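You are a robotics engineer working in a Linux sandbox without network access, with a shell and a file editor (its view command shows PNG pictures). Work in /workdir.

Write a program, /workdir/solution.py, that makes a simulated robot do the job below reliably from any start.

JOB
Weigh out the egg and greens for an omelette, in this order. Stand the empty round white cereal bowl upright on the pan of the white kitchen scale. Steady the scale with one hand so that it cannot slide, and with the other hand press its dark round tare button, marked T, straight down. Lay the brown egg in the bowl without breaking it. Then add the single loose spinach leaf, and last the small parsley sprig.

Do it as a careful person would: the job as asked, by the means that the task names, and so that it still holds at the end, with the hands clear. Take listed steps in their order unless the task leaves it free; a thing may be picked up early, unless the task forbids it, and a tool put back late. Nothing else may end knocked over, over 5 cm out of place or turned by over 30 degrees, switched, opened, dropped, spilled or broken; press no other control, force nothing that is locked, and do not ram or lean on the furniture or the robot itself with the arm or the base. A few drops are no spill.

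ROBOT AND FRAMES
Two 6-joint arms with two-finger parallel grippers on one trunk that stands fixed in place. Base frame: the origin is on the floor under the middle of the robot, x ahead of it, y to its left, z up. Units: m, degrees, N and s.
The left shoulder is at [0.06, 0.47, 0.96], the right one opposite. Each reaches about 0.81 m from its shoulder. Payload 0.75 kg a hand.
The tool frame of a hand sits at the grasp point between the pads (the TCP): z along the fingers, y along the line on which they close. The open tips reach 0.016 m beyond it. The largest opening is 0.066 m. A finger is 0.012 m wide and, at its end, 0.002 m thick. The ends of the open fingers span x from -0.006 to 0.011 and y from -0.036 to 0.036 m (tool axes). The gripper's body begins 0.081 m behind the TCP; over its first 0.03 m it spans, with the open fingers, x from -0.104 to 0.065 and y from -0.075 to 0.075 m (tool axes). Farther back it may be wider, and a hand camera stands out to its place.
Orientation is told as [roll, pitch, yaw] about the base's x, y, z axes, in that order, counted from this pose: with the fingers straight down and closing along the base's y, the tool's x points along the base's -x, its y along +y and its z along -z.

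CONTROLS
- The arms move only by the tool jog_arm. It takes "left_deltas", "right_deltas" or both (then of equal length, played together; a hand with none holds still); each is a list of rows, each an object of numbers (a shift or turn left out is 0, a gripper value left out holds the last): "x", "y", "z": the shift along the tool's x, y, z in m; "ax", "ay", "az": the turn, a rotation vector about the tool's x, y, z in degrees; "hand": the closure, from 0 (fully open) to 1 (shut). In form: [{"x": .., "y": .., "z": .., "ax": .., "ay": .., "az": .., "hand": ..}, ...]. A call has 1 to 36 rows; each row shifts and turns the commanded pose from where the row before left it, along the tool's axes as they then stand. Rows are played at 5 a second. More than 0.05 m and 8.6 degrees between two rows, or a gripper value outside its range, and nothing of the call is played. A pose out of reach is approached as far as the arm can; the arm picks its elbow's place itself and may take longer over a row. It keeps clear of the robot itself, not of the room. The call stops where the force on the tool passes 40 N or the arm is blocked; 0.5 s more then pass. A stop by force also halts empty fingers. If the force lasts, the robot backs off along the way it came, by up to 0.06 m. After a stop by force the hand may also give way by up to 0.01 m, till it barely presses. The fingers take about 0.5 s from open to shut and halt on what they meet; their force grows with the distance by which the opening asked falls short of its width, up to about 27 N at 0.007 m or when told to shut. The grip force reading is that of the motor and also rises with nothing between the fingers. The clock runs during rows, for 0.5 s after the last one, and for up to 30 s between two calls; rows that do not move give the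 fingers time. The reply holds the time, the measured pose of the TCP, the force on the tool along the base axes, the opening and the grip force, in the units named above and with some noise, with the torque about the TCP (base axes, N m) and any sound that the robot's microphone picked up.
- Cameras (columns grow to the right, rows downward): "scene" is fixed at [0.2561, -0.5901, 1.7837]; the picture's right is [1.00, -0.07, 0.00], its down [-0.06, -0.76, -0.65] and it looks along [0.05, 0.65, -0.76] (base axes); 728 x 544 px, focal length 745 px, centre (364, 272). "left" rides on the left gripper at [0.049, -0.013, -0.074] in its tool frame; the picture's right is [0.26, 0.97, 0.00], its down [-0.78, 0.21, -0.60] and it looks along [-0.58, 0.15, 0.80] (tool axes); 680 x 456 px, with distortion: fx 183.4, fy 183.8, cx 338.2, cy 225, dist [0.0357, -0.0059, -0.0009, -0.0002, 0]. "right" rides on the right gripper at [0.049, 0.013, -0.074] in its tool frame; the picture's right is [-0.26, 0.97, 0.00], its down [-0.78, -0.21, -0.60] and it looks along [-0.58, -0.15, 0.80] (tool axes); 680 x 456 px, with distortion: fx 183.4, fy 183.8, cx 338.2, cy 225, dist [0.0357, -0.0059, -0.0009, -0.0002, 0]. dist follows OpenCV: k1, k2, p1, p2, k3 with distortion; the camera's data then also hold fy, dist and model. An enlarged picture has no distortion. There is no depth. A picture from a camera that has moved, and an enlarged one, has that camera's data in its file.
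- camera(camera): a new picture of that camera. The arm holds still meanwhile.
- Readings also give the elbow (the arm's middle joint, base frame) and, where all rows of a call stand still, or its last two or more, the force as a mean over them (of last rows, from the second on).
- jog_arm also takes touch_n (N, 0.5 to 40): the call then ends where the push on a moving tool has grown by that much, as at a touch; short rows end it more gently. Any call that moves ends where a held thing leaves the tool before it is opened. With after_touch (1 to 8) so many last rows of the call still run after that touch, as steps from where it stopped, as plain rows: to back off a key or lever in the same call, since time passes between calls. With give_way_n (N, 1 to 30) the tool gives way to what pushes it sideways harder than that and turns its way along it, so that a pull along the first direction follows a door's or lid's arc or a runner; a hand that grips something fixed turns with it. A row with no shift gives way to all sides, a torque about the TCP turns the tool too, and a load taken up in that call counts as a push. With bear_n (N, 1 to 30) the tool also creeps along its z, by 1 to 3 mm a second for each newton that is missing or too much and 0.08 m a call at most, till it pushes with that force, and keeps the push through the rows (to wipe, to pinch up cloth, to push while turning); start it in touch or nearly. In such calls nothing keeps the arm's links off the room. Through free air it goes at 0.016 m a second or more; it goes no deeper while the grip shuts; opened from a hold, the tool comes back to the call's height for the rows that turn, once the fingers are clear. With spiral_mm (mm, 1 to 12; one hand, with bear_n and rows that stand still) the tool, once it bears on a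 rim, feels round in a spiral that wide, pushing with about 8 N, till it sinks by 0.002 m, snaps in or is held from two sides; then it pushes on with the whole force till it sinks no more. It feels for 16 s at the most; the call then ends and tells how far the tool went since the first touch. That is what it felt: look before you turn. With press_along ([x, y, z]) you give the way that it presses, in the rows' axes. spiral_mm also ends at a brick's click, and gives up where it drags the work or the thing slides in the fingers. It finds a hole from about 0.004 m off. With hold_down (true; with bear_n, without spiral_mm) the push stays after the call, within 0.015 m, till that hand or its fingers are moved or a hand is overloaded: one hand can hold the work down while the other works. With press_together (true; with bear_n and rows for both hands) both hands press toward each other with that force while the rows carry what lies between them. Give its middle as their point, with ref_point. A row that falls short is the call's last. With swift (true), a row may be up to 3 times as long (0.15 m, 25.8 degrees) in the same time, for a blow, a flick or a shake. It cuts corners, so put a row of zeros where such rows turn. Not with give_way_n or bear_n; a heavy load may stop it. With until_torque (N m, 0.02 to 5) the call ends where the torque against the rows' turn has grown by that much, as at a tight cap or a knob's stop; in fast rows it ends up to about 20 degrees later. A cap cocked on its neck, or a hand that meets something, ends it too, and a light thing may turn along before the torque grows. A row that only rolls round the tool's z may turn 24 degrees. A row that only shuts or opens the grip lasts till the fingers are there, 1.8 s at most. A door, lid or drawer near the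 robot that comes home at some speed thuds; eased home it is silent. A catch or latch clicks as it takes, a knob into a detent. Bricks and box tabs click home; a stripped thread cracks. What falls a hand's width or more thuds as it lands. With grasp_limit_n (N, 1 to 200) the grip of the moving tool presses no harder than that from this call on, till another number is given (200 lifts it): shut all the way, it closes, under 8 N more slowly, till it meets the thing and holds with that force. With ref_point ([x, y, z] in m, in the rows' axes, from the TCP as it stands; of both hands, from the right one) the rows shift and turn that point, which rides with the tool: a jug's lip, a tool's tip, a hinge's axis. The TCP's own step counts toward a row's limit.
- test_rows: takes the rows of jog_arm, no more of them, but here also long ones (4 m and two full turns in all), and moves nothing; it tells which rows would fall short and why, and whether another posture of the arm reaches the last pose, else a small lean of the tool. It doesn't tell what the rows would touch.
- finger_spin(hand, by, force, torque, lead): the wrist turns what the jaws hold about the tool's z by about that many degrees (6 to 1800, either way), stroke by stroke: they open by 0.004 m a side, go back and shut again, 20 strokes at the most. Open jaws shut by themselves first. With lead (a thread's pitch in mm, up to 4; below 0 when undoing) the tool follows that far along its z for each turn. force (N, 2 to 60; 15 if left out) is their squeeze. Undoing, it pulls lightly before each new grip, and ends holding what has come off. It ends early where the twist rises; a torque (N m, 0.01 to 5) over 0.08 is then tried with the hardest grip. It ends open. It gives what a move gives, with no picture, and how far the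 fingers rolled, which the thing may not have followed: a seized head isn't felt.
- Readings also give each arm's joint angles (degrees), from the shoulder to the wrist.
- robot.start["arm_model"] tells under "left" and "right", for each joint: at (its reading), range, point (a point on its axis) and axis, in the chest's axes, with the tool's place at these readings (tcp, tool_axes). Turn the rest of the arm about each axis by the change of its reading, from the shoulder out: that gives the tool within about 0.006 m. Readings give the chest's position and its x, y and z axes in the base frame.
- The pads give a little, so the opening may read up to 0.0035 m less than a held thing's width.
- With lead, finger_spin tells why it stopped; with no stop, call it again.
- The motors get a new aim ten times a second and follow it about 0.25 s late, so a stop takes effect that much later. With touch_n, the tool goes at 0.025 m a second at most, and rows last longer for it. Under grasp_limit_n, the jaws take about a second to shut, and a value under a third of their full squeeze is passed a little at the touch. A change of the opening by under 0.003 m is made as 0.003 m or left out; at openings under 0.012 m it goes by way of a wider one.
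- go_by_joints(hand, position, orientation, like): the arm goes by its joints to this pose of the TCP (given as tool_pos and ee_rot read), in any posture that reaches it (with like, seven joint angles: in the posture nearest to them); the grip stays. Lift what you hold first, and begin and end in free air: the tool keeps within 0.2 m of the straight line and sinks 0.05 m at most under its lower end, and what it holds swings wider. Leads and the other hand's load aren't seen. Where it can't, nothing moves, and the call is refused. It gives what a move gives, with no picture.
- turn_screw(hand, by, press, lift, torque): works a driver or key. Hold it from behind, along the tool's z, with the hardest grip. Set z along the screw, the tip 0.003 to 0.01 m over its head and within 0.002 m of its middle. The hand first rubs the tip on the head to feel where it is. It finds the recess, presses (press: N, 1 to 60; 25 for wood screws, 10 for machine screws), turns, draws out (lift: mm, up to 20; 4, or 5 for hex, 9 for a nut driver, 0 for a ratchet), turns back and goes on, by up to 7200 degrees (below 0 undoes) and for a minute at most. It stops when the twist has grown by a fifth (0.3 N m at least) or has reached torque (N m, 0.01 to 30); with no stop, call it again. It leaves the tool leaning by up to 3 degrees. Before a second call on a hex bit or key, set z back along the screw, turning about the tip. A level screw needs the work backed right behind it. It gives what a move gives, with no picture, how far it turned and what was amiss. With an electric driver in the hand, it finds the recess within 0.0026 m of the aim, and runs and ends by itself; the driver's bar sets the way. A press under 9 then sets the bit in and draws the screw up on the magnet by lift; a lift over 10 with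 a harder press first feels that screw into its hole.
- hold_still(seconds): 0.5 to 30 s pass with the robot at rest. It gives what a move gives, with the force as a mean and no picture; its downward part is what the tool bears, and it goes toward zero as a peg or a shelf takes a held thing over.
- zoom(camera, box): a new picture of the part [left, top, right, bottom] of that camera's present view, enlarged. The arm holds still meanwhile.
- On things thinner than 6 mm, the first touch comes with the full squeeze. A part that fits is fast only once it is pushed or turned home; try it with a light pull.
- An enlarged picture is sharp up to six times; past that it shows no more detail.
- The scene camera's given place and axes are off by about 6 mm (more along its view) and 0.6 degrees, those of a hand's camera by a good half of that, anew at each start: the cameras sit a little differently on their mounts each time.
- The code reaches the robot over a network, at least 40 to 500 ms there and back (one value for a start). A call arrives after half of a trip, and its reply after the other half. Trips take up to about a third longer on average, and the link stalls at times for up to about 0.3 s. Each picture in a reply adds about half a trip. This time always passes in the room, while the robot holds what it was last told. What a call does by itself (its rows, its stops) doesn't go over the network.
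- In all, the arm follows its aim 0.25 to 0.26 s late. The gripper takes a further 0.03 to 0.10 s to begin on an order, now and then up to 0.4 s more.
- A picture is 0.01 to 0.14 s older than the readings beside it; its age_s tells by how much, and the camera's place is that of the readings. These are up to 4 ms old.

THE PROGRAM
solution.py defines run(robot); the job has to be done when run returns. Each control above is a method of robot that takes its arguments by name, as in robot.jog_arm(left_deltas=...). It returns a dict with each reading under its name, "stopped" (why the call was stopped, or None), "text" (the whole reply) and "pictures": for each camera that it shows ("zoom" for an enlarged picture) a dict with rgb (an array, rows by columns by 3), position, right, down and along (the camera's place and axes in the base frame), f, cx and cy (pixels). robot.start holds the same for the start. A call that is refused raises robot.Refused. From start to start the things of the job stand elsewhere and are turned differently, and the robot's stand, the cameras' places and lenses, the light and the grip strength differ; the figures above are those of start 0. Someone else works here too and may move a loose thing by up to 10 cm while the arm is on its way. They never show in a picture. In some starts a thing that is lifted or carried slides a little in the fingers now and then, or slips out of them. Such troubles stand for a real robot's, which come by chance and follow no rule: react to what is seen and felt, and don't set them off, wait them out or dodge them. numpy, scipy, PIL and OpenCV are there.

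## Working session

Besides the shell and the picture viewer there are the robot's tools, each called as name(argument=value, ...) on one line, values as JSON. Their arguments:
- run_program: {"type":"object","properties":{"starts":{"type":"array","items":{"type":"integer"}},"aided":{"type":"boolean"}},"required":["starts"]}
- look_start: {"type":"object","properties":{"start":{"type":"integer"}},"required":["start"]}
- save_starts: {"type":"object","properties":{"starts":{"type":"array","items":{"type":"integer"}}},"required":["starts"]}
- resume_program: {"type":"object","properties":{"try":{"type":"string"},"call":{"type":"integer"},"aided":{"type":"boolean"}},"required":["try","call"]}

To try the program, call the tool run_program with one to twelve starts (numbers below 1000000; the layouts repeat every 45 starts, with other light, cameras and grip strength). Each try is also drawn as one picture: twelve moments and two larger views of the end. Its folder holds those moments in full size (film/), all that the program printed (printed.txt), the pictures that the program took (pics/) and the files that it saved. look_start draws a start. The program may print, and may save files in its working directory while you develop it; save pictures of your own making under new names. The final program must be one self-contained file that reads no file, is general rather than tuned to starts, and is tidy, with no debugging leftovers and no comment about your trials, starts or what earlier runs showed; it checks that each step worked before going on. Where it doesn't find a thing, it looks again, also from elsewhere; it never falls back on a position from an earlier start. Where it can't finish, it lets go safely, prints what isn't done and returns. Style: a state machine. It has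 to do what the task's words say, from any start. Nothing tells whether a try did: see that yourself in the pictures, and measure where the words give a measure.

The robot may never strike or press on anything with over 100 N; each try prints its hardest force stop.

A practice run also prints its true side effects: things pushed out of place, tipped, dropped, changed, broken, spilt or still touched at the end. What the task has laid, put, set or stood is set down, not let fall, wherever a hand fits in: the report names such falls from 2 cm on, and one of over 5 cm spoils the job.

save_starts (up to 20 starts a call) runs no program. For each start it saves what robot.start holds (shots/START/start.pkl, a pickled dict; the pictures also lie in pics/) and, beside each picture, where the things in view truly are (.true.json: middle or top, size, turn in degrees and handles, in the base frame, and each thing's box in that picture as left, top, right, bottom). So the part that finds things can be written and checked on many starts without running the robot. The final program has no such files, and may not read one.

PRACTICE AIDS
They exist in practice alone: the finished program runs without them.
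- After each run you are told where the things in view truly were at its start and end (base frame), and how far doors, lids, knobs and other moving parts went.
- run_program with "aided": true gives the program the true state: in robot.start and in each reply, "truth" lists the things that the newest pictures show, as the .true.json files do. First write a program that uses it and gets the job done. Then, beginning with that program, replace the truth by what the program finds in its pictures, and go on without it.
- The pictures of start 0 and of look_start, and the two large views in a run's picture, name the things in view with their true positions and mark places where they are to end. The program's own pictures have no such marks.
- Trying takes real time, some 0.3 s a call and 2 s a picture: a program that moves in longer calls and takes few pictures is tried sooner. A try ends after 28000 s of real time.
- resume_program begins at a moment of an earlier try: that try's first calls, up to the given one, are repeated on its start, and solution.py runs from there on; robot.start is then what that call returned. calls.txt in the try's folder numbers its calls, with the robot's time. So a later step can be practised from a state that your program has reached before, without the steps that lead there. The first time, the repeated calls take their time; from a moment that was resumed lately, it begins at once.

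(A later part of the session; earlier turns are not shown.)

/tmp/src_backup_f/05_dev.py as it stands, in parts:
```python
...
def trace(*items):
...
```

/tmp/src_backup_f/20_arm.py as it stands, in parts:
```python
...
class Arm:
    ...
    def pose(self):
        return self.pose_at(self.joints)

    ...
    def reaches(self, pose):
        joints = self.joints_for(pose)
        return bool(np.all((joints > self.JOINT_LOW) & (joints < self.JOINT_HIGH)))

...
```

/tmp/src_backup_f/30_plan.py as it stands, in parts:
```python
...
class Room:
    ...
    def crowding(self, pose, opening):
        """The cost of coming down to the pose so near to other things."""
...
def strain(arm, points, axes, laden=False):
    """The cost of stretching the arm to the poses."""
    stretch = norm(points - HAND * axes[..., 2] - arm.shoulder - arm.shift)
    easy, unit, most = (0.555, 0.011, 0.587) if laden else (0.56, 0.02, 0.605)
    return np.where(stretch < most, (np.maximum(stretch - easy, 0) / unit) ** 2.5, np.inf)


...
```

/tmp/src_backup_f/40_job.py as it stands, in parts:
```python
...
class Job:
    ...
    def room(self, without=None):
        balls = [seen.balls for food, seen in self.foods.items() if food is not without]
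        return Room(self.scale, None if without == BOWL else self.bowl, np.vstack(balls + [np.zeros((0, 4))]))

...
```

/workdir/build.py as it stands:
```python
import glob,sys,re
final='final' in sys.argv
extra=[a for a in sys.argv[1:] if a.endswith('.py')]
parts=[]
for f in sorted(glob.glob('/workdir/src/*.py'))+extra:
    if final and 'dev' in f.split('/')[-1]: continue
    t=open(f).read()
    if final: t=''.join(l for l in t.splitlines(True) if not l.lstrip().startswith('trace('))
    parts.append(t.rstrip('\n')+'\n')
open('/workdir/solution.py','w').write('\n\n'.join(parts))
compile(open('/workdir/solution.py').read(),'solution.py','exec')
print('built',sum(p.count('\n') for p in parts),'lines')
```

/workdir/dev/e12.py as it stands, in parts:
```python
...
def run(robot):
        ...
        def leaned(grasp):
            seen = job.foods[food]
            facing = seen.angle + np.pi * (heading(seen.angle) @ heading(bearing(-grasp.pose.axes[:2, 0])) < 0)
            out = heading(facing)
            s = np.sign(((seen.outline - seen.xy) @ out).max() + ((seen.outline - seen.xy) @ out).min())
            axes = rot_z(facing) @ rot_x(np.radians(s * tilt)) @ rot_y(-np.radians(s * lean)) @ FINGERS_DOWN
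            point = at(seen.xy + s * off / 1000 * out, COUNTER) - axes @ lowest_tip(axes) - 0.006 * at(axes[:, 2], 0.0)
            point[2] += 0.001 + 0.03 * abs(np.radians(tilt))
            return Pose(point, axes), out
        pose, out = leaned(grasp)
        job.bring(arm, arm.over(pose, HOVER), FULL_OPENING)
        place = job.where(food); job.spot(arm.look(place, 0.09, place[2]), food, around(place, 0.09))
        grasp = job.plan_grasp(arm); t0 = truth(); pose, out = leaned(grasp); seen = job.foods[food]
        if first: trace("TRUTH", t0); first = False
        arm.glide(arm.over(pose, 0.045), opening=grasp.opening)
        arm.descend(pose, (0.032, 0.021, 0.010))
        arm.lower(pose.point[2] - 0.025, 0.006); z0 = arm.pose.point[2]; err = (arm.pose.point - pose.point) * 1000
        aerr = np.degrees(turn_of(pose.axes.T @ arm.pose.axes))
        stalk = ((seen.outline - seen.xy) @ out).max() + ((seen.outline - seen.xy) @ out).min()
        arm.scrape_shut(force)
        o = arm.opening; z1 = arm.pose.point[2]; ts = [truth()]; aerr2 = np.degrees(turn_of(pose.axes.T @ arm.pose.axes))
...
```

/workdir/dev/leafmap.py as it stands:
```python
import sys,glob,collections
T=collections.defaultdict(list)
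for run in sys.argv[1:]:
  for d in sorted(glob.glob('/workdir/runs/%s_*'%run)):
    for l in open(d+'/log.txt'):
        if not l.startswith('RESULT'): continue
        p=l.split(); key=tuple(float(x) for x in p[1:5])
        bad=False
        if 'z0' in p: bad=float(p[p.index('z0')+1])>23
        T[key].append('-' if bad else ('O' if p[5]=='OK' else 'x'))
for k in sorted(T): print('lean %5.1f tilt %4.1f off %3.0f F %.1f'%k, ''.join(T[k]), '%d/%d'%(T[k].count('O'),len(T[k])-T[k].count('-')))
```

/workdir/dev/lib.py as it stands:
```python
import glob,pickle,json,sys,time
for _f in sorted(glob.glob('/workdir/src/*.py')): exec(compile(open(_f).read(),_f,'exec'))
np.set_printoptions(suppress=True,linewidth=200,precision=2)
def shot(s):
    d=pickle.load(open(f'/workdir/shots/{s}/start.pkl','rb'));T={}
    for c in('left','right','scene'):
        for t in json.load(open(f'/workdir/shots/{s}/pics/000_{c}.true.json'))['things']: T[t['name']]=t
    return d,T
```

run_program(starts=[226,241,243,246,230,236,233,224], aided=true)

```text
start 226: the program ran to its end; ended at 925 s after 773 calls; force stops 0; side effects: none; picture: runs/046_start226/film.png
truly, at the start (base frame, m): cereal bowl middle [0.424, 0.247, 0.934], turned -85.0 degrees; kitchen scale pan top [0.491, 0.004, 0.918], turned -133.0 degrees; kitchen scale middle [0.478, 0.016, 0.909], turned -133.0 degrees; kitchen scale tare button middle [0.378, 0.034, 0.919], slid to -0.0 (shut 0.0, open 0.002); egg middle [0.442, -0.151, 0.919], turned 153.0 degrees; spinach leaf middle [0.291, -0.237, 0.904], turned -170.0 degrees; parsley sprig middle [0.28, 0.133, 0.921], turned 92.0 degrees; top right island drawer middle [0.477, 0.02, 0.779], slid to 0.0 (shut 0.0, open 0.475)
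truly, at the end (base frame, m): cereal bowl middle [0.424, 0.247, 0.934], turned -85.0 degrees; kitchen scale pan top [0.491, 0.004, 0.918], turned -133.0 degrees; kitchen scale middle [0.478, 0.016, 0.909], turned -133.0 degrees; kitchen scale tare button middle [0.378, 0.034, 0.919], slid to -0.0 (shut 0.0, open 0.002); egg middle [0.442, -0.151, 0.919], turned 153.0 degrees; spinach leaf middle [0.294, -0.223, 0.904], turned -167.0 degrees; parsley sprig middle [0.28, 0.133, 0.921], turned 92.0 degrees; square dinner plate middle [0.659, 0.453, 0.914], turned -83.0 degrees
truly, parts that move: kitchen scale tare button slides from 0 (shut) to 2 (open) mm: -0 at the start, -0 to -0 on the way, -0 at the end; top right island drawer slides from 0 (shut) to 475 (open) mm: 0 at the start, 0 to 0 on the way, 0 at the end; dial turns from 0 (shut) to 355 (open) degrees: 0 at the start, 0 to 0 on the way, 0 at the end; second right island drawer slides from 0 (shut) to 475 (open) mm: 0 at the start, 0 to 0 on the way, 0 at the end

start 241: the program ran to its end; ended at 862 s after 708 calls; force stops 0; side effects: none; picture: runs/046_start241/film.png
truly, at the start (base frame, m): cereal bowl middle [0.478, 0.307, 0.934], turned 89.0 degrees; kitchen scale pan top [0.502, 0.057, 0.918], turned 162.0 degrees; kitchen scale middle [0.508, 0.074, 0.909], turned 162.0 degrees; kitchen scale tare button middle [0.482, 0.173, 0.919], slid to -0.0 (shut 0.0, open 0.002); egg middle [0.542, -0.167, 0.919], turned 112.0 degrees; spinach leaf middle [0.331, -0.203, 0.904], turned -81.0 degrees; parsley sprig middle [0.318, 0.173, 0.921], turned 75.0 degrees
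truly, at the end (base frame, m): cereal bowl middle [0.478, 0.307, 0.934], turned 89.0 degrees; kitchen scale pan top [0.502, 0.057, 0.918], turned 162.0 degrees; kitchen scale middle [0.508, 0.074, 0.909], turned 162.0 degrees; kitchen scale tare button middle [0.482, 0.173, 0.919], slid to -0.0 (shut 0.0, open 0.002); egg middle [0.542, -0.167, 0.919], turned 112.0 degrees; spinach leaf middle [0.354, -0.136, 0.904], turned -72.0 degrees; parsley sprig middle [0.318, 0.173, 0.921], turned 75.0 degrees
truly, parts that move: kitchen scale tare button slides from 0 (shut) to 2 (open) mm: -0 at the start, -0 to -0 on the way, -0 at the end; top right island drawer slides from 0 (shut) to 475 (open) mm: 0 at the start, 0 to 0 on the way, 0 at the end; second right island drawer slides from 0 (shut) to 475 (open) mm: 0 at the start, 0 to 0 on the way, 0 at the end; dial turns from 0 (shut) to 355 (open) degrees: 0 at the start, 0 to 0 on the way, 0 at the end

start 243: the program ran to its end; ended at 829 s after 779 calls; force stops 0; side effects: none; picture: runs/046_start243/film.png
truly, at the start (base frame, m): cereal bowl middle [0.403, 0.34, 0.934], turned -25.0 degrees; kitchen scale pan top [0.503, 0.065, 0.918], turned -165.0 degrees; kitchen scale middle [0.498, 0.082, 0.909], turned -165.0 degrees; kitchen scale tare button middle [0.423, 0.151, 0.919], slid to -0.0 (shut 0.0, open 0.002); egg middle [0.371, -0.271, 0.919], turned 2.0 degrees; spinach leaf middle [0.29, -0.185, 0.904], turned -166.0 degrees; parsley sprig middle [0.27, 0.052, 0.921], turned -175.0 degrees
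truly, at the end (base frame, m): cereal bowl middle [0.403, 0.34, 0.934], turned -25.0 degrees; kitchen scale pan top [0.503, 0.065, 0.918], turned -165.0 degrees; kitchen scale middle [0.498, 0.082, 0.909], turned -165.0 degrees; kitchen scale tare button middle [0.423, 0.151, 0.919], slid to -0.0 (shut 0.0, open 0.002); egg middle [0.371, -0.271, 0.919], turned 2.0 degrees; spinach leaf middle [0.326, -0.169, 0.904], turned -127.0 degrees; parsley sprig middle [0.27, 0.052, 0.921], turned -175.0 degrees; china garlic spoon middle [0.585, 0.645, 0.916], turned -59.0 degrees; square dinner plate middle [0.659, 0.453, 0.914], turned -83.0 degrees; china salt spoon middle [0.635, 0.669, 0.916], turned -57.0 degrees
truly, parts that move: kitchen scale tare button slides from 0 (shut) to 2 (open) mm: -0 at the start, -0 to -0 on the way, -0 at the end; top right island drawer slides from 0 (shut) to 475 (open) mm: 0 at the start, 0 to 0 on the way, 0 at the end; dial turns from 0 (shut) to 355 (open) degrees: 0 at the start, 0 to 0 on the way, 0 at the end; second right island drawer slides from 0 (shut) to 475 (open) mm: 0 at the start, 0 to 0 on the way, 0 at the end

start 246: the program ran to its end; ended at 827 s after 745 calls; force stops 0; side effects: none; picture: runs/046_start246/film.png
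truly, at the start (base frame, m): cereal bowl middle [0.417, 0.177, 0.934], turned -91.0 degrees; kitchen scale pan top [0.468, -0.01, 0.918], turned -90.0 degrees; kitchen scale middle [0.45, -0.01, 0.909], turned -90.0 degrees; kitchen scale tare button middle [0.364, -0.065, 0.919], slid to -0.0 (shut 0.0, open 0.002); egg middle [0.464, -0.194, 0.919], turned 75.0 degrees; spinach leaf middle [0.373, -0.231, 0.904], turned -57.0 degrees; parsley sprig middle [0.277, 0.156, 0.921], turned 84.0 degrees; top right island drawer middle [0.477, 0.02, 0.779], slid to 0.0 (shut 0.0, open 0.475)
truly, at the end (base frame, m): cereal bowl middle [0.417, 0.177, 0.934], turned -91.0 degrees; kitchen scale pan top [0.468, -0.01, 0.918], turned -90.0 degrees; kitchen scale middle [0.45, -0.01, 0.909], turned -90.0 degrees; kitchen scale tare button middle [0.364, -0.065, 0.919], slid to -0.0 (shut 0.0, open 0.002); egg middle [0.464, -0.194, 0.919], turned 75.0 degrees; spinach leaf middle [0.366, -0.201, 0.904], turned -81.0 degrees; parsley sprig middle [0.277, 0.156, 0.921], turned 84.0 degrees; china garlic spoon middle [0.585, 0.645, 0.916], turned -59.0 degrees; square dinner plate middle [0.659, 0.452, 0.914], turned -83.0 degrees; china salt spoon middle [0.636, 0.669, 0.916], turned -57.0 degrees
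truly, parts that move: kitchen scale tare button slides from 0 (shut) to 2 (open) mm: -0 at the start, -0 to -0 on the way, -0 at the end; top right island drawer slides from 0 (shut) to 475 (open) mm: 0 at the start, 0 to 0 on the way, 0 at the end; second right island drawer slides from 0 (shut) to 475 (open) mm: 0 at the start, 0 to 0 on the way, 0 at the end

start 230: the program ran to its end; ended at 1053 s after 788 calls; force stops 0; side effects: none; picture: runs/046_start230/film.png
truly, at the start (base frame, m): cereal bowl middle [0.433, 0.142, 0.934], turned -8.0 degrees; kitchen scale pan top [0.459, -0.065, 0.918], turned -91.0 degrees; kitchen scale middle [0.441, -0.065, 0.909], turned -91.0 degrees; kitchen scale tare button middle [0.354, -0.119, 0.919], slid to -0.0 (shut 0.0, open 0.002); egg middle [0.425, -0.261, 0.919], turned -101.0 degrees; spinach leaf middle [0.327, -0.252, 0.904], turned 106.0 degrees; parsley sprig middle [0.286, 0.12, 0.921], turned -67.0 degrees; top right island drawer middle [0.477, -0.03, 0.779], slid to 0.0 (shut 0.0, open 0.475)
truly, at the end (base frame, m): cereal bowl middle [0.433, 0.142, 0.934], turned -8.0 degrees; kitchen scale pan top [0.459, -0.065, 0.918], turned -91.0 degrees; kitchen scale middle [0.441, -0.065, 0.909], turned -91.0 degrees; kitchen scale tare button middle [0.354, -0.119, 0.919], slid to -0.0 (shut 0.0, open 0.002); egg middle [0.425, -0.261, 0.919], turned -101.0 degrees; spinach leaf middle [0.371, -0.229, 0.904], turned 127.0 degrees; parsley sprig middle [0.286, 0.12, 0.921], turned -67.0 degrees; china garlic spoon middle [0.585, 0.595, 0.916], turned -59.0 degrees; square dinner plate middle [0.659, 0.402, 0.914], turned -83.0 degrees; china salt spoon middle [0.636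, 0.619, 0.916], turned -57.0 degrees; mushroom slice middle [0.659, 0.686, 0.955], turned -180.0 degrees
truly, parts that move: kitchen scale tare button slides from 0 (shut) to 2 (open) mm: -0 at the start, -0 to -0 on the way, -0 at the end; top right island drawer slides from 0 (shut) to 475 (open) mm: 0 at the start, 0 to 0 on the way, 0 at the end; second right island drawer slides from 0 (shut) to 475 (open) mm: 0 at the start, 0 to 0 on the way, 0 at the end

start 236: the program ran to its end; ended at 776 s after 757 calls; force stops 0; side effects: none; picture: runs/046_start236/film.png
truly, at the start (base frame, m): cereal bowl middle [0.48, 0.2, 0.934], turned -90.0 degrees; kitchen scale pan top [0.48, -0.023, 0.918], turned 89.0 degrees; kitchen scale middle [0.498, -0.023, 0.909], turned 89.0 degrees; kitchen scale tare button middle [0.585, 0.03, 0.919], slid to -0.0 (shut 0.0, open 0.002); egg middle [0.517, -0.15, 0.919], turned -132.0 degrees; spinach leaf middle [0.319, -0.173, 0.904], turned -129.0 degrees; parsley sprig middle [0.345, 0.259, 0.921], turned 86.0 degrees
truly, at the end (base frame, m): cereal bowl middle [0.48, 0.2, 0.934], turned -90.0 degrees; kitchen scale pan top [0.48, -0.023, 0.918], turned 89.0 degrees; kitchen scale middle [0.498, -0.023, 0.909], turned 89.0 degrees; kitchen scale tare button middle [0.585, 0.03, 0.919], slid to -0.0 (shut 0.0, open 0.002); egg middle [0.517, -0.15, 0.919], turned -132.0 degrees; spinach leaf middle [0.331, -0.163, 0.904], turned -118.0 degrees; parsley sprig middle [0.345, 0.259, 0.921], turned 86.0 degrees; china garlic spoon middle [0.635, 0.645, 0.916], turned -59.0 degrees
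truly, parts that move: kitchen scale tare button slides from 0 (shut) to 2 (open) mm: -0 at the start, -0 to -0 on the way, -0 at the end; top right island drawer slides from 0 (shut) to 475 (open) mm: 0 at the start, 0 to 0 on the way, 0 at the end; dial turns from 0 (shut) to 355 (open) degrees: 0 at the start, 0 to 0 on the way, 0 at the end; second right island drawer slides from 0 (shut) to 475 (open) mm: 0 at the start, 0 to 0 on the way, 0 at the end

start 233: the program ran to its end; ended at 892 s after 731 calls; force stops 0; side effects: none; picture: runs/046_start233/film.png
truly, at the start (base frame, m): cereal bowl middle [0.312, 0.237, 0.934], turned 106.0 degrees; kitchen scale pan top [0.468, -0.06, 0.918], turned -90.0 degrees; kitchen scale middle [0.45, -0.06, 0.909], turned -90.0 degrees; kitchen scale tare button middle [0.364, -0.115, 0.919], slid to -0.0 (shut 0.0, open 0.002); egg middle [0.55, -0.242, 0.919], turned 147.0 degrees; spinach leaf middle [0.305, -0.309, 0.904], turned -173.0 degrees; parsley sprig middle [0.276, -0.024, 0.921], turned -85.0 degrees; top right island drawer middle [0.477, -0.03, 0.779], slid to 0.0 (shut 0.0, open 0.475)
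truly, at the end (base frame, m): cereal bowl middle [0.312, 0.237, 0.934], turned 106.0 degrees; kitchen scale pan top [0.468, -0.06, 0.918], turned -90.0 degrees; kitchen scale middle [0.45, -0.06, 0.909], turned -90.0 degrees; kitchen scale tare button middle [0.364, -0.115, 0.919], slid to -0.0 (shut 0.0, open 0.002); egg middle [0.55, -0.242, 0.919], turned 147.0 degrees; spinach leaf middle [0.34, -0.334, 0.904], turned -168.0 degrees; parsley sprig middle [0.276, -0.024, 0.921], turned -85.0 degrees; china garlic spoon middle [0.585, 0.595, 0.916], turned -59.0 degrees; square dinner plate middle [0.659, 0.402, 0.914], turned -83.0 degrees; china salt spoon middle [0.636, 0.619, 0.916], turned -57.0 degrees; mushroom slice middle [0.659, 0.686, 0.955], turned -180.0 degrees
truly, parts that move: kitchen scale tare button slides from 0 (shut) to 2 (open) mm: -0 at the start, -0 to -0 on the way, -0 at the end; top right island drawer slides from 0 (shut) to 475 (open) mm: 0 at the start, 0 to 0 on the way, 0 at the end; second right island drawer slides from 0 (shut) to 475 (open) mm: 0 at the start, 0 to 0 on the way, 0 at the end

start 224: the program ran to its end; ended at 961 s after 762 calls; force stops 1, the hardest at 40 N; side effects: none; picture: runs/046_start224/film.png
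truly, at the start (base frame, m): cereal bowl middle [0.48, 0.25, 0.934], turned -90.0 degrees; kitchen scale pan top [0.478, 0.004, 0.918], turned 101.0 degrees; kitchen scale middle [0.496, 0.007, 0.909], turned 101.0 degrees; kitchen scale tare button middle [0.57, 0.078, 0.919], slid to -0.0 (shut 0.0, open 0.002); egg middle [0.503, -0.2, 0.919], turned 45.0 degrees; spinach leaf middle [0.317, -0.133, 0.904], turned 113.0 degrees; parsley sprig middle [0.329, 0.22, 0.921], turned -44.0 degrees; top right island drawer middle [0.527, 0.07, 0.779], slid to 0.0 (shut 0.0, open 0.475)
truly, at the end (base frame, m): cereal bowl middle [0.48, 0.25, 0.934], turned -90.0 degrees; kitchen scale pan top [0.478, 0.004, 0.918], turned 101.0 degrees; kitchen scale middle [0.496, 0.007, 0.909], turned 101.0 degrees; kitchen scale tare button middle [0.57, 0.078, 0.919], slid to -0.0 (shut 0.0, open 0.002); egg middle [0.503, -0.2, 0.919], turned 45.0 degrees; spinach leaf middle [0.347, -0.125, 0.904], turned 130.0 degrees; parsley sprig middle [0.329, 0.22, 0.921], turned -44.0 degrees
truly, parts that move: kitchen scale tare button slides from 0 (shut) to 2 (open) mm: -0 at the start, -0 to -0 on the way, -0 at the end; top right island drawer slides from 0 (shut) to 475 (open) mm: 0 at the start, 0 to 0 on the way, 0 at the end; dial turns from 0 (shut) to 355 (open) degrees: 0 at the start, 0 to 0 on the way, 0 at the end; second right island drawer slides from 0 (shut) to 475 (open) mm: 0 at the start, 0 to 0 on the way, 0 at the end
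```

```bash
cd /workdir && python3 dev/leafmap.py 046
```

```text
lean -15.0 tilt  0.0 off  -4 F 2.5 OOOOxxOO 6/8
lean -15.0 tilt  0.0 off   0 F 2.5 OOOOOOOO 8/8
lean -15.0 tilt  0.0 off   4 F 2.5 OOOOOOOO 8/8
lean  -7.5 tilt  0.0 off  -5 F 2.5 xOxxxxOO 3/8
lean  -7.5 tilt  0.0 off   0 F 2.5 OOOxOOOO 7/8
lean  -7.5 tilt  0.0 off   5 F 2.5 OOOOOOOO 8/8
lean  -7.5 tilt  1.0 off  -5 F 2.5 xOOxxxxx 2/8
lean  -7.5 tilt  1.0 off   0 F 2.5 OOOOOOOO 8/8
lean  -7.5 tilt  1.0 off   5 F 2.5 OOOxOOOO 7/8
lean   0.0 tilt -2.0 off   0 F 2.5 OOOxxxxO 4/8
lean   0.0 tilt -1.0 off   0 F 2.5 OOOOOOOO 8/8
lean   0.0 tilt  0.0 off  -6 F 2.5 xOOOxOxO 5/8
lean   0.0 tilt  0.0 off   0 F 2.5 OOOOOOOO 8/8
lean   0.0 tilt  0.0 off   6 F 2.5 OOOOOOOO 8/8
lean   0.0 tilt  1.0 off   0 F 2.5 OOOOOOOO 8/8
lean   0.0 tilt  2.0 off   0 F 2.5 OOOOOOOO 8/8
lean   7.5 tilt  0.0 off  -5 F 2.5 xOOOxxOx 4/8
lean   7.5 tilt  0.0 off   0 F 2.5 OOxOxOxx 4/8
lean   7.5 tilt  0.0 off   5 F 2.5 OOOOOOOO 8/8
lean   7.5 tilt  1.0 off  -5 F 2.5 OOOxxxOx 4/8
lean   7.5 tilt  1.0 off   0 F 2.5 OxOOOOxOx 6/9
lean   7.5 tilt  1.0 off   5 F 2.5 OOOOOOOO 8/8
lean  15.0 tilt  0.0 off  -4 F 2.5 xOxxxxxx 1/8
lean  15.0 tilt  0.0 off   0 F 2.5 xOOxxxxO 3/8
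lean  15.0 tilt  0.0 off   4 F 2.5 OOOOOOOO 8/8
```

```bash
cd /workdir
cat runs/046_*/log.txt | grep ^RESULT | grep -o "stalk .*" | sort | uniq -c
python3 - <<'E'
b=open('/workdir/dev/e12.py').read().split('\n',1)[1]
head="EXP = [(0, 0, off, 2.5) for off in (3, 8, 11)] + [(0, tilt, 5, 2.5) for tilt in (2, -2, 3, -3)] + [(lean, 0, 8, 2.5) for lean in (7.5, -7.5, 15, -15)] + [(lean, 0, off, 2.5) for lean in (22.5, -22.5, 35, -35) for off in (0, 4, 8)]\n"
b=b.replace("""        pose, out = leaned(grasp)
        job.bring""","""        pose, out = leaned(grasp)
        if not (arm.reaches(pose) and np.isfinite(strain(arm, pose.point, pose.axes)) and np.isfinite(job.room(food).crowding(pose, grasp.opening))):
            trace("RESULT", lean, tilt, off, force, "SKIP", "z0 99"); continue
        job.bring""")
open('/workdir/dev/e13.py','w').write(head+b)
E
python3 build.py dev/e13.py
```

```text
     27 stalk -5
     23 stalk -6
     15 stalk 5
    123 stalk 6
built 2088 lines
```

run_program(starts=[225,228,234,240,242,247,237,239], aided=true)

```text
start 225: the program ran to its end; ended at 923 s after 770 calls; force stops 0; side effects: none; picture: runs/047_start225/film.png
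truly, at the start (base frame, m): cereal bowl middle [0.43, 0.3, 0.934], turned -90.0 degrees; kitchen scale pan top [0.463, 0.106, 0.918], turned 87.0 degrees; kitchen scale middle [0.481, 0.105, 0.909], turned 87.0 degrees; kitchen scale tare button middle [0.57, 0.155, 0.919], slid to -0.0 (shut 0.0, open 0.002); egg middle [0.459, -0.195, 0.919], turned 72.0 degrees; spinach leaf middle [0.332, -0.091, 0.904], turned -164.0 degrees; parsley sprig middle [0.28, 0.333, 0.921], turned 66.0 degrees; top right island drawer middle [0.477, 0.12, 0.779], slid to 0.0 (shut 0.0, open 0.475)
truly, at the end (base frame, m): cereal bowl middle [0.43, 0.3, 0.934], turned -90.0 degrees; kitchen scale pan top [0.463, 0.106, 0.918], turned 87.0 degrees; kitchen scale middle [0.481, 0.105, 0.909], turned 87.0 degrees; kitchen scale tare button middle [0.57, 0.155, 0.919], slid to -0.0 (shut 0.0, open 0.002); egg middle [0.459, -0.195, 0.919], turned 72.0 degrees; spinach leaf middle [0.382, -0.08, 0.904], turned -163.0 degrees; parsley sprig middle [0.28, 0.333, 0.921], turned 66.0 degrees; square dinner plate middle [0.659, 0.553, 0.914], turned -83.0 degrees
truly, parts that move: kitchen scale tare button slides from 0 (shut) to 2 (open) mm: -0 at the start, -0 to -0 on the way, -0 at the end; top right island drawer slides from 0 (shut) to 475 (open) mm: 0 at the start, 0 to 0 on the way, 0 at the end; dial turns from 0 (shut) to 355 (open) degrees: 0 at the start, 0 to 0 on the way, 0 at the end; second right island drawer slides from 0 (shut) to 475 (open) mm: 0 at the start, 0 to 0 on the way, 0 at the end

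start 228: the program ran to its end; ended at 735 s after 677 calls; force stops 0; side effects: none; picture: runs/047_start228/film.png
truly, at the start (base frame, m): cereal bowl middle [0.361, 0.276, 0.934], turned -88.0 degrees; kitchen scale pan top [0.465, 0.014, 0.918], turned 1.0 degrees; kitchen scale middle [0.465, -0.004, 0.909], turned 1.0 degrees; kitchen scale tare button middle [0.522, -0.089, 0.919], slid to -0.0 (shut 0.0, open 0.002); egg middle [0.518, -0.227, 0.919], turned -180.0 degrees; spinach leaf middle [0.257, -0.143, 0.904], turned 112.0 degrees; parsley sprig middle [0.292, 0.057, 0.921], turned 114.0 degrees; top right island drawer middle [0.477, 0.02, 0.779], slid to 0.0 (shut 0.0, open 0.475)
truly, at the end (base frame, m): cereal bowl middle [0.361, 0.276, 0.934], turned -88.0 degrees; kitchen scale pan top [0.465, 0.014, 0.918], turned 1.0 degrees; kitchen scale middle [0.465, -0.004, 0.909], turned 1.0 degrees; kitchen scale tare button middle [0.522, -0.089, 0.919], slid to -0.0 (shut 0.0, open 0.002); egg middle [0.518, -0.227, 0.919], turned -180.0 degrees; spinach leaf middle [0.279, -0.118, 0.904], turned 175.0 degrees; parsley sprig middle [0.292, 0.057, 0.921], turned 114.0 degrees; china garlic spoon middle [0.585, 0.645, 0.916], turned -59.0 degrees; square dinner plate middle [0.659, 0.453, 0.914], turned -83.0 degrees; china salt spoon middle [0.635, 0.669, 0.916], turned -57.0 degrees
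truly, parts that move: kitchen scale tare button slides from 0 (shut) to 2 (open) mm: -0 at the start, -0 to -0 on the way, -0 at the end; top right island drawer slides from 0 (shut) to 475 (open) mm: 0 at the start, 0 to 0 on the way, 0 at the end; dial turns from 0 (shut) to 355 (open) degrees: 0 at the start, 0 to 0 on the way, 0 at the end; second right island drawer slides from 0 (shut) to 475 (open) mm: 0 at the start, 0 to 0 on the way, 0 at the end

start 234: the program ran to its end; ended at 110 s after 72 calls; force stops 0; side effects: none; picture: runs/047_start234/film.png
truly, at the start (base frame, m): cereal bowl middle [0.394, 0.254, 0.934], turned -56.0 degrees; kitchen scale pan top [0.518, -0.06, 0.918], turned -90.0 degrees; kitchen scale middle [0.5, -0.06, 0.909], turned -90.0 degrees; kitchen scale tare button middle [0.414, -0.115, 0.919], slid to -0.0 (shut 0.0, open 0.002); egg middle [0.469, -0.254, 0.919], turned -112.0 degrees; spinach leaf middle [0.479, -0.221, 0.904], turned 105.0 degrees; parsley sprig middle [0.324, 0.065, 0.921], turned 107.0 degrees
truly, at the end (base frame, m): cereal bowl middle [0.394, 0.254, 0.934], turned -56.0 degrees; kitchen scale pan top [0.518, -0.06, 0.918], turned -90.0 degrees; kitchen scale middle [0.5, -0.06, 0.909], turned -90.0 degrees; kitchen scale tare button middle [0.414, -0.115, 0.919], slid to -0.0 (shut 0.0, open 0.002); egg middle [0.466, -0.263, 0.919], turned -111.0 degrees; spinach leaf middle [0.478, -0.22, 0.904], turned 107.0 degrees; parsley sprig middle [0.324, 0.065, 0.921], turned 107.0 degrees; china garlic spoon middle [0.635, 0.595, 0.916], turned -59.0 degrees
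truly, parts that move: kitchen scale tare button slides from 0 (shut) to 2 (open) mm: -0 at the start, -0 to -0 on the way, -0 at the end; top right island drawer slides from 0 (shut) to 475 (open) mm: 0 at the start, 0 to 0 on the way, 0 at the end; dial turns from 0 (shut) to 355 (open) degrees: 0 at the start, 0 to 0 on the way, 0 at the end; second right island drawer slides from 0 (shut) to 475 (open) mm: 0 at the start, 0 to 0 on the way, 0 at the end

start 240: the program ran to its end; ended at 973 s after 673 calls; force stops 0; side effects: none; picture: runs/047_start240/film.png
truly, at the start (base frame, m): cereal bowl middle [0.481, 0.144, 0.934], turned -73.0 degrees; kitchen scale pan top [0.535, -0.078, 0.918], turned -103.0 degrees; kitchen scale middle [0.517, -0.074, 0.909], turned -103.0 degrees; kitchen scale tare button middle [0.421, -0.108, 0.919], slid to -0.0 (shut 0.0, open 0.002); egg middle [0.511, -0.246, 0.919], turned 112.0 degrees; spinach leaf middle [0.313, -0.157, 0.904], turned 14.0 degrees; parsley sprig middle [0.327, 0.107, 0.921], turned -117.0 degrees
truly, at the end (base frame, m): cereal bowl middle [0.481, 0.144, 0.934], turned -73.0 degrees; kitchen scale pan top [0.535, -0.078, 0.918], turned -103.0 degrees; kitchen scale middle [0.517, -0.074, 0.909], turned -103.0 degrees; kitchen scale tare button middle [0.421, -0.108, 0.919], slid to -0.0 (shut 0.0, open 0.002); egg middle [0.511, -0.246, 0.919], turned 112.0 degrees; spinach leaf middle [0.313, -0.146, 0.904], turned 26.0 degrees; parsley sprig middle [0.327, 0.107, 0.921], turned -117.0 degrees; china garlic spoon middle [0.635, 0.645, 0.916], turned -59.0 degrees
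truly, parts that move: kitchen scale tare button slides from 0 (shut) to 2 (open) mm: -0 at the start, -0 to -0 on the way, -0 at the end; top right island drawer slides from 0 (shut) to 475 (open) mm: 0 at the start, 0 to 0 on the way, 0 at the end; second right island drawer slides from 0 (shut) to 475 (open) mm: 0 at the start, 0 to 0 on the way, 0 at the end

start 242: the program ran to its end; ended at 863 s after 673 calls; force stops 0; side effects: none; picture: runs/047_start242/film.png
truly, at the start (base frame, m): cereal bowl middle [0.48, 0.25, 0.934], turned -90.0 degrees; kitchen scale pan top [0.406, 0.059, 0.918], turned -82.0 degrees; kitchen scale middle [0.388, 0.057, 0.909], turned -82.0 degrees; kitchen scale tare button middle [0.31, -0.009, 0.919], slid to -0.0 (shut 0.0, open 0.002); egg middle [0.524, -0.13, 0.919], turned 79.0 degrees; spinach leaf middle [0.419, -0.101, 0.904], turned -65.0 degrees; parsley sprig middle [0.313, 0.259, 0.921], turned 63.0 degrees
truly, at the end (base frame, m): cereal bowl middle [0.48, 0.25, 0.934], turned -90.0 degrees; kitchen scale pan top [0.406, 0.059, 0.918], turned -82.0 degrees; kitchen scale middle [0.388, 0.057, 0.909], turned -82.0 degrees; kitchen scale tare button middle [0.31, -0.009, 0.919], slid to -0.0 (shut 0.0, open 0.002); egg middle [0.524, -0.13, 0.919], turned 79.0 degrees; spinach leaf middle [0.425, -0.089, 0.904], turned -59.0 degrees; parsley sprig middle [0.313, 0.259, 0.921], turned 63.0 degrees
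truly, parts that move: kitchen scale tare button slides from 0 (shut) to 2 (open) mm: -0 at the start, -0 to -0 on the way, -0 at the end; top right island drawer slides from 0 (shut) to 475 (open) mm: 0 at the start, 0 to 0 on the way, 0 at the end; second right island drawer slides from 0 (shut) to 475 (open) mm: 0 at the start, 0 to 0 on the way, 0 at the end

start 247: the program ran to its end; ended at 660 s after 601 calls; force stops 0; side effects: none; picture: runs/047_start247/film.png
truly, at the start (base frame, m): cereal bowl middle [0.399, 0.29, 0.934], turned 19.0 degrees; kitchen scale pan top [0.512, -0.042, 0.918], turned -83.0 degrees; kitchen scale middle [0.494, -0.044, 0.909], turned -83.0 degrees; kitchen scale tare button middle [0.415, -0.109, 0.919], slid to -0.0 (shut 0.0, open 0.002); egg middle [0.42, -0.207, 0.919], turned -132.0 degrees; spinach leaf middle [0.298, -0.116, 0.904], turned 63.0 degrees; parsley sprig middle [0.284, 0.008, 0.921], turned -4.0 degrees
truly, at the end (base frame, m): cereal bowl middle [0.399, 0.29, 0.934], turned 19.0 degrees; kitchen scale pan top [0.512, -0.042, 0.918], turned -83.0 degrees; kitchen scale middle [0.494, -0.044, 0.909], turned -83.0 degrees; kitchen scale tare button middle [0.415, -0.109, 0.919], slid to -0.0 (shut 0.0, open 0.002); egg middle [0.42, -0.207, 0.919], turned -132.0 degrees; spinach leaf middle [0.316, -0.105, 0.904], turned 85.0 degrees; parsley sprig middle [0.284, 0.008, 0.921], turned -4.0 degrees; china garlic spoon middle [0.585, 0.595, 0.916], turned -59.0 degrees; square dinner plate middle [0.659, 0.403, 0.914], turned -83.0 degrees; china salt spoon middle [0.635, 0.619, 0.916], turned -57.0 degrees
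truly, parts that move: kitchen scale tare button slides from 0 (shut) to 2 (open) mm: -0 at the start, -0 to -0 on the way, -0 at the end; top right island drawer slides from 0 (shut) to 475 (open) mm: 0 at the start, 0 to 0 on the way, 0 at the end; dial turns from 0 (shut) to 355 (open) degrees: 0 at the start, 0 to 0 on the way, 0 at the end; second right island drawer slides from 0 (shut) to 475 (open) mm: 0 at the start, 0 to 0 on the way, 0 at the end

start 237: the program ran to its end; ended at 1028 s after 721 calls; force stops 0; side effects: none; picture: runs/047_start237/film.png
truly, at the start (base frame, m): cereal bowl middle [0.426, 0.329, 0.934], turned 23.0 degrees; kitchen scale pan top [0.564, 0.067, 0.918], turned -91.0 degrees; kitchen scale middle [0.546, 0.067, 0.909], turned -91.0 degrees; kitchen scale tare button middle [0.459, 0.013, 0.919], slid to -0.0 (shut 0.0, open 0.002); egg middle [0.504, -0.144, 0.919], turned -146.0 degrees; spinach leaf middle [0.361, -0.159, 0.904], turned 55.0 degrees; parsley sprig middle [0.37, 0.102, 0.921], turned -112.0 degrees
truly, at the end (base frame, m): cereal bowl middle [0.426, 0.329, 0.934], turned 23.0 degrees; kitchen scale pan top [0.564, 0.067, 0.918], turned -91.0 degrees; kitchen scale middle [0.546, 0.067, 0.909], turned -91.0 degrees; kitchen scale tare button middle [0.459, 0.013, 0.919], slid to -0.0 (shut 0.0, open 0.002); egg middle [0.504, -0.144, 0.919], turned -146.0 degrees; spinach leaf middle [0.369, -0.142, 0.904], turned 55.0 degrees; parsley sprig middle [0.37, 0.102, 0.921], turned -112.0 degrees
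truly, parts that move: kitchen scale tare button slides from 0 (shut) to 2 (open) mm: -0 at the start, -0 to -0 on the way, -0 at the end; top right island drawer slides from 0 (shut) to 475 (open) mm: 0 at the start, 0 to 0 on the way, 0 at the end; dial turns from 0 (shut) to 355 (open) degrees: 0 at the start, 0 to 0 on the way, 0 at the end; second right island drawer slides from 0 (shut) to 475 (open) mm: 0 at the start, 0 to 0 on the way, 0 at the end

start 239: the program ran to its end; ended at 612 s after 550 calls; force stops 0; side effects: none; picture: runs/047_start239/film.png
truly, at the start (base frame, m): cereal bowl middle [0.357, 0.302, 0.934], turned -149.0 degrees; kitchen scale pan top [0.476, 0.008, 0.918], turned -90.0 degrees; kitchen scale middle [0.458, 0.008, 0.909], turned -90.0 degrees; kitchen scale tare button middle [0.372, -0.048, 0.919], slid to -0.0 (shut 0.0, open 0.002); egg middle [0.401, -0.177, 0.919], turned -111.0 degrees; spinach leaf middle [0.427, -0.144, 0.904], turned 70.0 degrees; parsley sprig middle [0.297, 0.131, 0.921], turned -89.0 degrees; top right island drawer middle [0.477, 0.02, 0.779], slid to 0.0 (shut 0.0, open 0.475)
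truly, at the end (base frame, m): cereal bowl middle [0.357, 0.302, 0.934], turned -149.0 degrees; kitchen scale pan top [0.476, 0.008, 0.918], turned -90.0 degrees; kitchen scale middle [0.458, 0.008, 0.909], turned -90.0 degrees; kitchen scale tare button middle [0.372, -0.048, 0.919], slid to -0.0 (shut 0.0, open 0.002); egg middle [0.396, -0.184, 0.919], turned -117.0 degrees; spinach leaf middle [0.423, -0.102, 0.904], turned 134.0 degrees; parsley sprig middle [0.297, 0.131, 0.921], turned -89.0 degrees; square dinner plate middle [0.659, 0.452, 0.914], turned -83.0 degrees
truly, parts that move: kitchen scale tare button slides from 0 (shut) to 2 (open) mm: -0 at the start, -0 to -0 on the way, -0 at the end; top right island drawer slides from 0 (shut) to 475 (open) mm: 0 at the start, 0 to 0 on the way, 0 at the end; dial turns from 0 (shut) to 355 (open) degrees: 0 at the start, 0 to 0 on the way, 0 at the end; second right island drawer slides from 0 (shut) to 475 (open) mm: 0 at the start, 0 to 0 on the way, 0 at the end
```

```bash
cd /workdir && python3 dev/leafmap.py 047; cat runs/047_*/log.txt | grep ^RESULT | grep -o "stalk .*" | sort | uniq -c
```

```text
lean -35.0 tilt  0.0 off   0 F 2.5 OO-OxO-O 5/6
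lean -35.0 tilt  0.0 off   4 F 2.5 O--OxO-O 4/5
lean -35.0 tilt  0.0 off   8 F 2.5 Ox-O-O-x 3/5
lean -22.5 tilt  0.0 off   0 F 2.5 OO-OxOOx 5/7
lean -22.5 tilt  0.0 off   4 F 2.5 OO-OOOOO 7/7
lean -22.5 tilt  0.0 off   8 F 2.5 OO-OOOOx 6/7
lean -15.0 tilt  0.0 off   8 F 2.5 Ox-OOOxO 5/7
lean  -7.5 tilt  0.0 off   8 F 2.5 OO-OOOOO 7/7
lean   0.0 tilt -3.0 off   5 F 2.5 xx-xxOOx 2/7
lean   0.0 tilt -2.0 off   5 F 2.5 OO-OxOxx 4/7
lean   0.0 tilt  0.0 off   3 F 2.5 OOOOOOOO 8/8
lean   0.0 tilt  0.0 off   8 F 2.5 Ox-OxOOO 5/7
lean   0.0 tilt  0.0 off  11 F 2.5 OO-OOOOO 7/7
lean   0.0 tilt  2.0 off   5 F 2.5 OO-OxOOO 6/7
lean   0.0 tilt  3.0 off   5 F 2.5 OO-xOxOO 5/7
lean   7.5 tilt  0.0 off   8 F 2.5 OO-OOOOO 7/7
lean  15.0 tilt  0.0 off   8 F 2.5 OO-OOOOO 7/7
lean  22.5 tilt  0.0 off   0 F 2.5 xxxxOOOx 3/8
lean  22.5 tilt  0.0 off   4 F 2.5 OO-O-OOO 6/6
lean  22.5 tilt  0.0 off   8 F 2.5 OO-OOOOO 7/7
lean  35.0 tilt  0.0 off   0 F 2.5 xx-O--O- 2/4
lean  35.0 tilt  0.0 off   4 F 2.5 Ox-O--O- 3/4
lean  35.0 tilt  0.0 off   8 F 2.5 OO-O--O- 4/4
      3 stalk -1
      1 stalk -2
      1 stalk -3
      3 stalk -4
     51 stalk -5
     27 stalk -6
      2 stalk 1
      1 stalk 2
      5 stalk 5
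     50 stalk 6
```

```bash
cd /workdir && grep ^RESULT runs/047_*/log.txt | grep -E "stalk -?[0-4]$" | cut -c1-220; grep ^RESULT runs/047_*/log.txt | grep FAIL | grep -E "RESULT \S+ 0 [48] " | cut -c6-220; cat dev/l1.py dev/common.py | head -60
```

```text
runs/047_start228/log.txt:RESULT -35 0 0 2.5000 OK   9 along 0.4 z0 14.4 up 1.2 aerr [-0.   0.5  0.2] [-0.1 -0.3  0.2] open 39.2 tilts [10, 8] yaw 112.0000 facing 106 stalk 1
runs/047_start237/log.txt:RESULT -35 0 8 2.5000 OK   9 along 0.5 z0 18.7 up 1.2 aerr [-0.2 -0.2 -0.1] [0.2 0.  0.2] open 37.8 tilts [10, 7] yaw 55.0000 facing 50 stalk -4
runs/047_start237/log.txt:RESULT -35 0 4 2.5000 OK   9 along -1.4 z0 18.8 up 1.1 aerr [0.  0.3 0. ] [-0.   0.4 -0.5] open 37.8 tilts [7, 4] yaw 53.0000 facing 49 stalk -2
runs/047_start237/log.txt:RESULT -35 0 0 2.5000 OK   9 along 0.2 z0 19.0 up 0.9 aerr [-0.  -0.3  0.2] [ 0.  -0.2  0.4] open 39.8 tilts [10, 7] yaw 53.0000 facing 49 stalk -1
runs/047_start239/log.txt:RESULT 0 2 5 2.5000 FAIL 1 along -2.1 z0 16.4 up 3.0 aerr [-0.3  0.3  0.5] [-0.5  0.2  0.4] open 24.0 tilts [2, 10] yaw 70.0000 facing 65 stalk 2
runs/047_start239/log.txt:RESULT -35 0 0 2.5000 FAIL 0 along 2.7 z0 16.3 up 1.8 aerr [0.4 0.  0.4] [ 0.3 -0.2  0.6] open 38.5 tilts [11] yaw 79.0000 facing 72 stalk -4
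runs/047_start239/log.txt:RESULT -35 0 4 2.5000 FAIL 1 along 1.5 z0 16.7 up 0.7 aerr [-0.5 -0.   0.2] [-0.5  0.  -0.3] open 0.0 tilts [10, 10] yaw 80.0000 facing 72 stalk -4
runs/047_start240/log.txt:RESULT -35 0 0 2.5000 OK   9 along -2.0 z0 17.1 up 1.0 aerr [-0.1 -0.  -0.2] [-0.5  0.1 -0.2] open 38.9 tilts [6, 4] yaw 23.0000 facing 18 stalk -3
runs/047_start247/log.txt:RESULT -35 0 4 2.5000 OK   9 along -0.5 z0 18.5 up 2.5 aerr [ 0.1 -0.1  0.7] [-0.  -0.4  1.1] open 38.5 tilts [1, 2] yaw 63.0000 facing 59 stalk -1
runs/047_start247/log.txt:RESULT -35 0 8 2.5000 FAIL 1 along -2.5 z0 17.7 up 3.7 aerr [ 0.1  0.6 -0.4] [0.5 0.3 0.1] open 0.0 tilts [9, 10] yaw 72.0000 facing 68 stalk -1
runs/047_start247/log.txt:RESULT -35 0 0 2.5000 OK   9 along -3.0 z0 15.1 up 1.7 aerr [0.1 1.1 0.3] [-0.1  0.7  0.1] open 39.3 tilts [5, 3] yaw 71.0000 facing 68 stalk 1
047_start228/log.txt:RESULT -35 0 8 2.5000 FAIL 1 along 0.3 z0 16.5 up 1.6 aerr [-0.  -0.5  0.6] [-0.  -0.3  0.5] open 0.0 tilts [10, 10] yaw 123.0000 facing 119 stalk -5
047_start228/log.txt:RESULT 0 0 8 2.5000 FAIL 0 along 0.1 z0 15.4 up 0.8 aerr [ 1.   0.4 -0. ] [ 0.6  0.3 -0. ] open 39.2 tilts [6] yaw 176.0000 facing -8 stalk 6
047_start228/log.txt:RESULT 35 0 4 2.5000 FAIL 0 along -1.1 z0 16.8 up 0.6 aerr [ 0.2  0.1 -0.2] [ 0.2  0.4 -0.5] open 38.5 tilts [11] yaw 179.0000 facing -4 stalk 6
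047_start228/log.txt:RESULT -15 0 8 2.5000 FAIL 1 along -1.3 z0 15.7 up 1.5 aerr [0.6 0.2 0.2] [0.7 0.1 0.1] open 39.2 tilts [10, 10] yaw 170.0000 facing -15 stalk 5
047_start239/log.txt:RESULT 0 0 8 2.5000 FAIL 0 along -1.1 z0 15.5 up 0.6 aerr [-0.4  0.3  0.3] [-0.7  0.5  0.3] open 38.3 tilts [6] yaw 77.0000 facing 71 stalk -5
047_start239/log.txt:RESULT -35 0 4 2.5000 FAIL 1 along 1.5 z0 16.7 up 0.7 aerr [-0.5 -0.   0.2] [-0.5  0.  -0.3] open 0.0 tilts [10, 10] yaw 80.0000 facing 72 stalk -4
047_start242/log.txt:RESULT -15 0 8 2.5000 FAIL 1 along -0.5 z0 18.6 up 3.0 aerr [ 0.3 -0.2  0.2] [ 0.5 -0.5  0.3] open 28.7 tilts [9, 10] yaw -72.0000 facing 102 stalk 5
047_start247/log.txt:RESULT -35 0 8 2.5000 FAIL 1 along -2.5 z0 17.7 up 3.7 aerr [ 0.1  0.6 -0.4] [0.5 0.3 0.1] open 0.0 tilts [9, 10] yaw 72.0000 facing 68 stalk -1
047_start247/log.txt:RESULT -22.5000 0 8 2.5000 FAIL the right arm was stopped in row 1 (right hand): the held thing left the tool
exec(open('/workdir/dev/lib.py').read())
for s in range(45):
    d,T=shot(s)
    sc=T['kitchen scale']
    if s==0: print(sc); print([k for k in T])
    g=lambda n: np.array(T[n].get('centre',T[n].get('middle')))[:2] if n in T else None
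    print(s,g('kitchen scale'),round(sc.get('turn',sc.get('yaw',0))),'btn',g('kitchen scale tare button'),'bowl',g('cereal bowl'),'egg',g('egg'),'leaf',g('spinach leaf'),'pars',g('parsley sprig'))
def truth_of(reply):
    return {t["name"]: t for t in reply.get("truth", [])}
def state(tag, arm, goal=None):
    r = arm.reply
    e = "" if goal is None else "miss %s %.1fdeg" % (np.round((arm.pose.point - goal.point) * 1000, 1), np.degrees(arm.pose.gap(goal)[1]))
    trace(tag, arm.side, "t", r["time"], np.round(arm.pose.point, 4), e, "F", r[arm.side + "_wrist_force"], "o", arm.opening, r[arm.side + "_grasp_force"], r["stopped"])
def viewpoint(arm, target, distance, lean=0.0):
    toward = arm.outward(target)
    for lean in np.radians(np.arange(lean, 60, 3.0)):
        axes = tool_axes(toward, lean)
        ray = np.array([-np.sin(np.radians(7)), 0, np.cos(np.radians(7))])
        pose = Pose(target - axes @ (np.array([0.049, 0, -0.074]) + distance * ray), axes)
        if arm.reaches(pose, np.radians(15)):
            return pose
def calibrate(arm, scale, bowl=None):
    trace("mount", arm.measure_mount(), arm.mount * 1000)
    middle = at(scale.xy, SCALE_TOP)
    for distance, lean in ((0.36, 24), (0.27, 0)):
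        goal = viewpoint(arm, middle, distance, lean)
        arm.swing(goal); state("view", arm, goal)
        if not arm.mount.any(): trace("mount", arm.measure_mount(), arm.mount * 1000)
        arm.calibrate(arm.look(scale.corners(0.06 if not arm.sightings else 0.02)), scale, bowl)
def park(arm):
    goal = Pose(arm.shoulder + [0.26, 0, 0.19], tool_axes(0.0))
    arm.swing(goal); state("park", arm, goal)
def snap(robot, name, point, w=0.13):
    v = View(robot.start["pictures"]["scene"])
    box = v.box(np.array(point) + w * np.array([[1, 1, 0], [-1, -1, 0], [1, -1, 0], [-1, 1, 0], [0, 0, 0.8]]))
    r = robot.zoom(camera="scene", box=box)
    cv2.imwrite(name + ".jpg", r["pictures"]["zoom"]["rgb"][..., ::-1])
    return truth_of(r)
def keep(name, view):
    cv2.imwrite(name + ".jpg", view.rgb[..., ::-1]); _pickle.dump(vars(view), open(name + ".pkl", "wb")); return view
def where(tag, robot, arm, name):
    T = truth_of(robot.camera(camera=arm.side))
    t = T.get(name)
    if t: trace(tag, name, t["centre"], "yaw", t["yaw"], "tilt", t["tilt"], "in hand", np.round(arm.pose.local(t["centre"]) * 1000, 1))
    else: trace(tag, name, "not in view")
```

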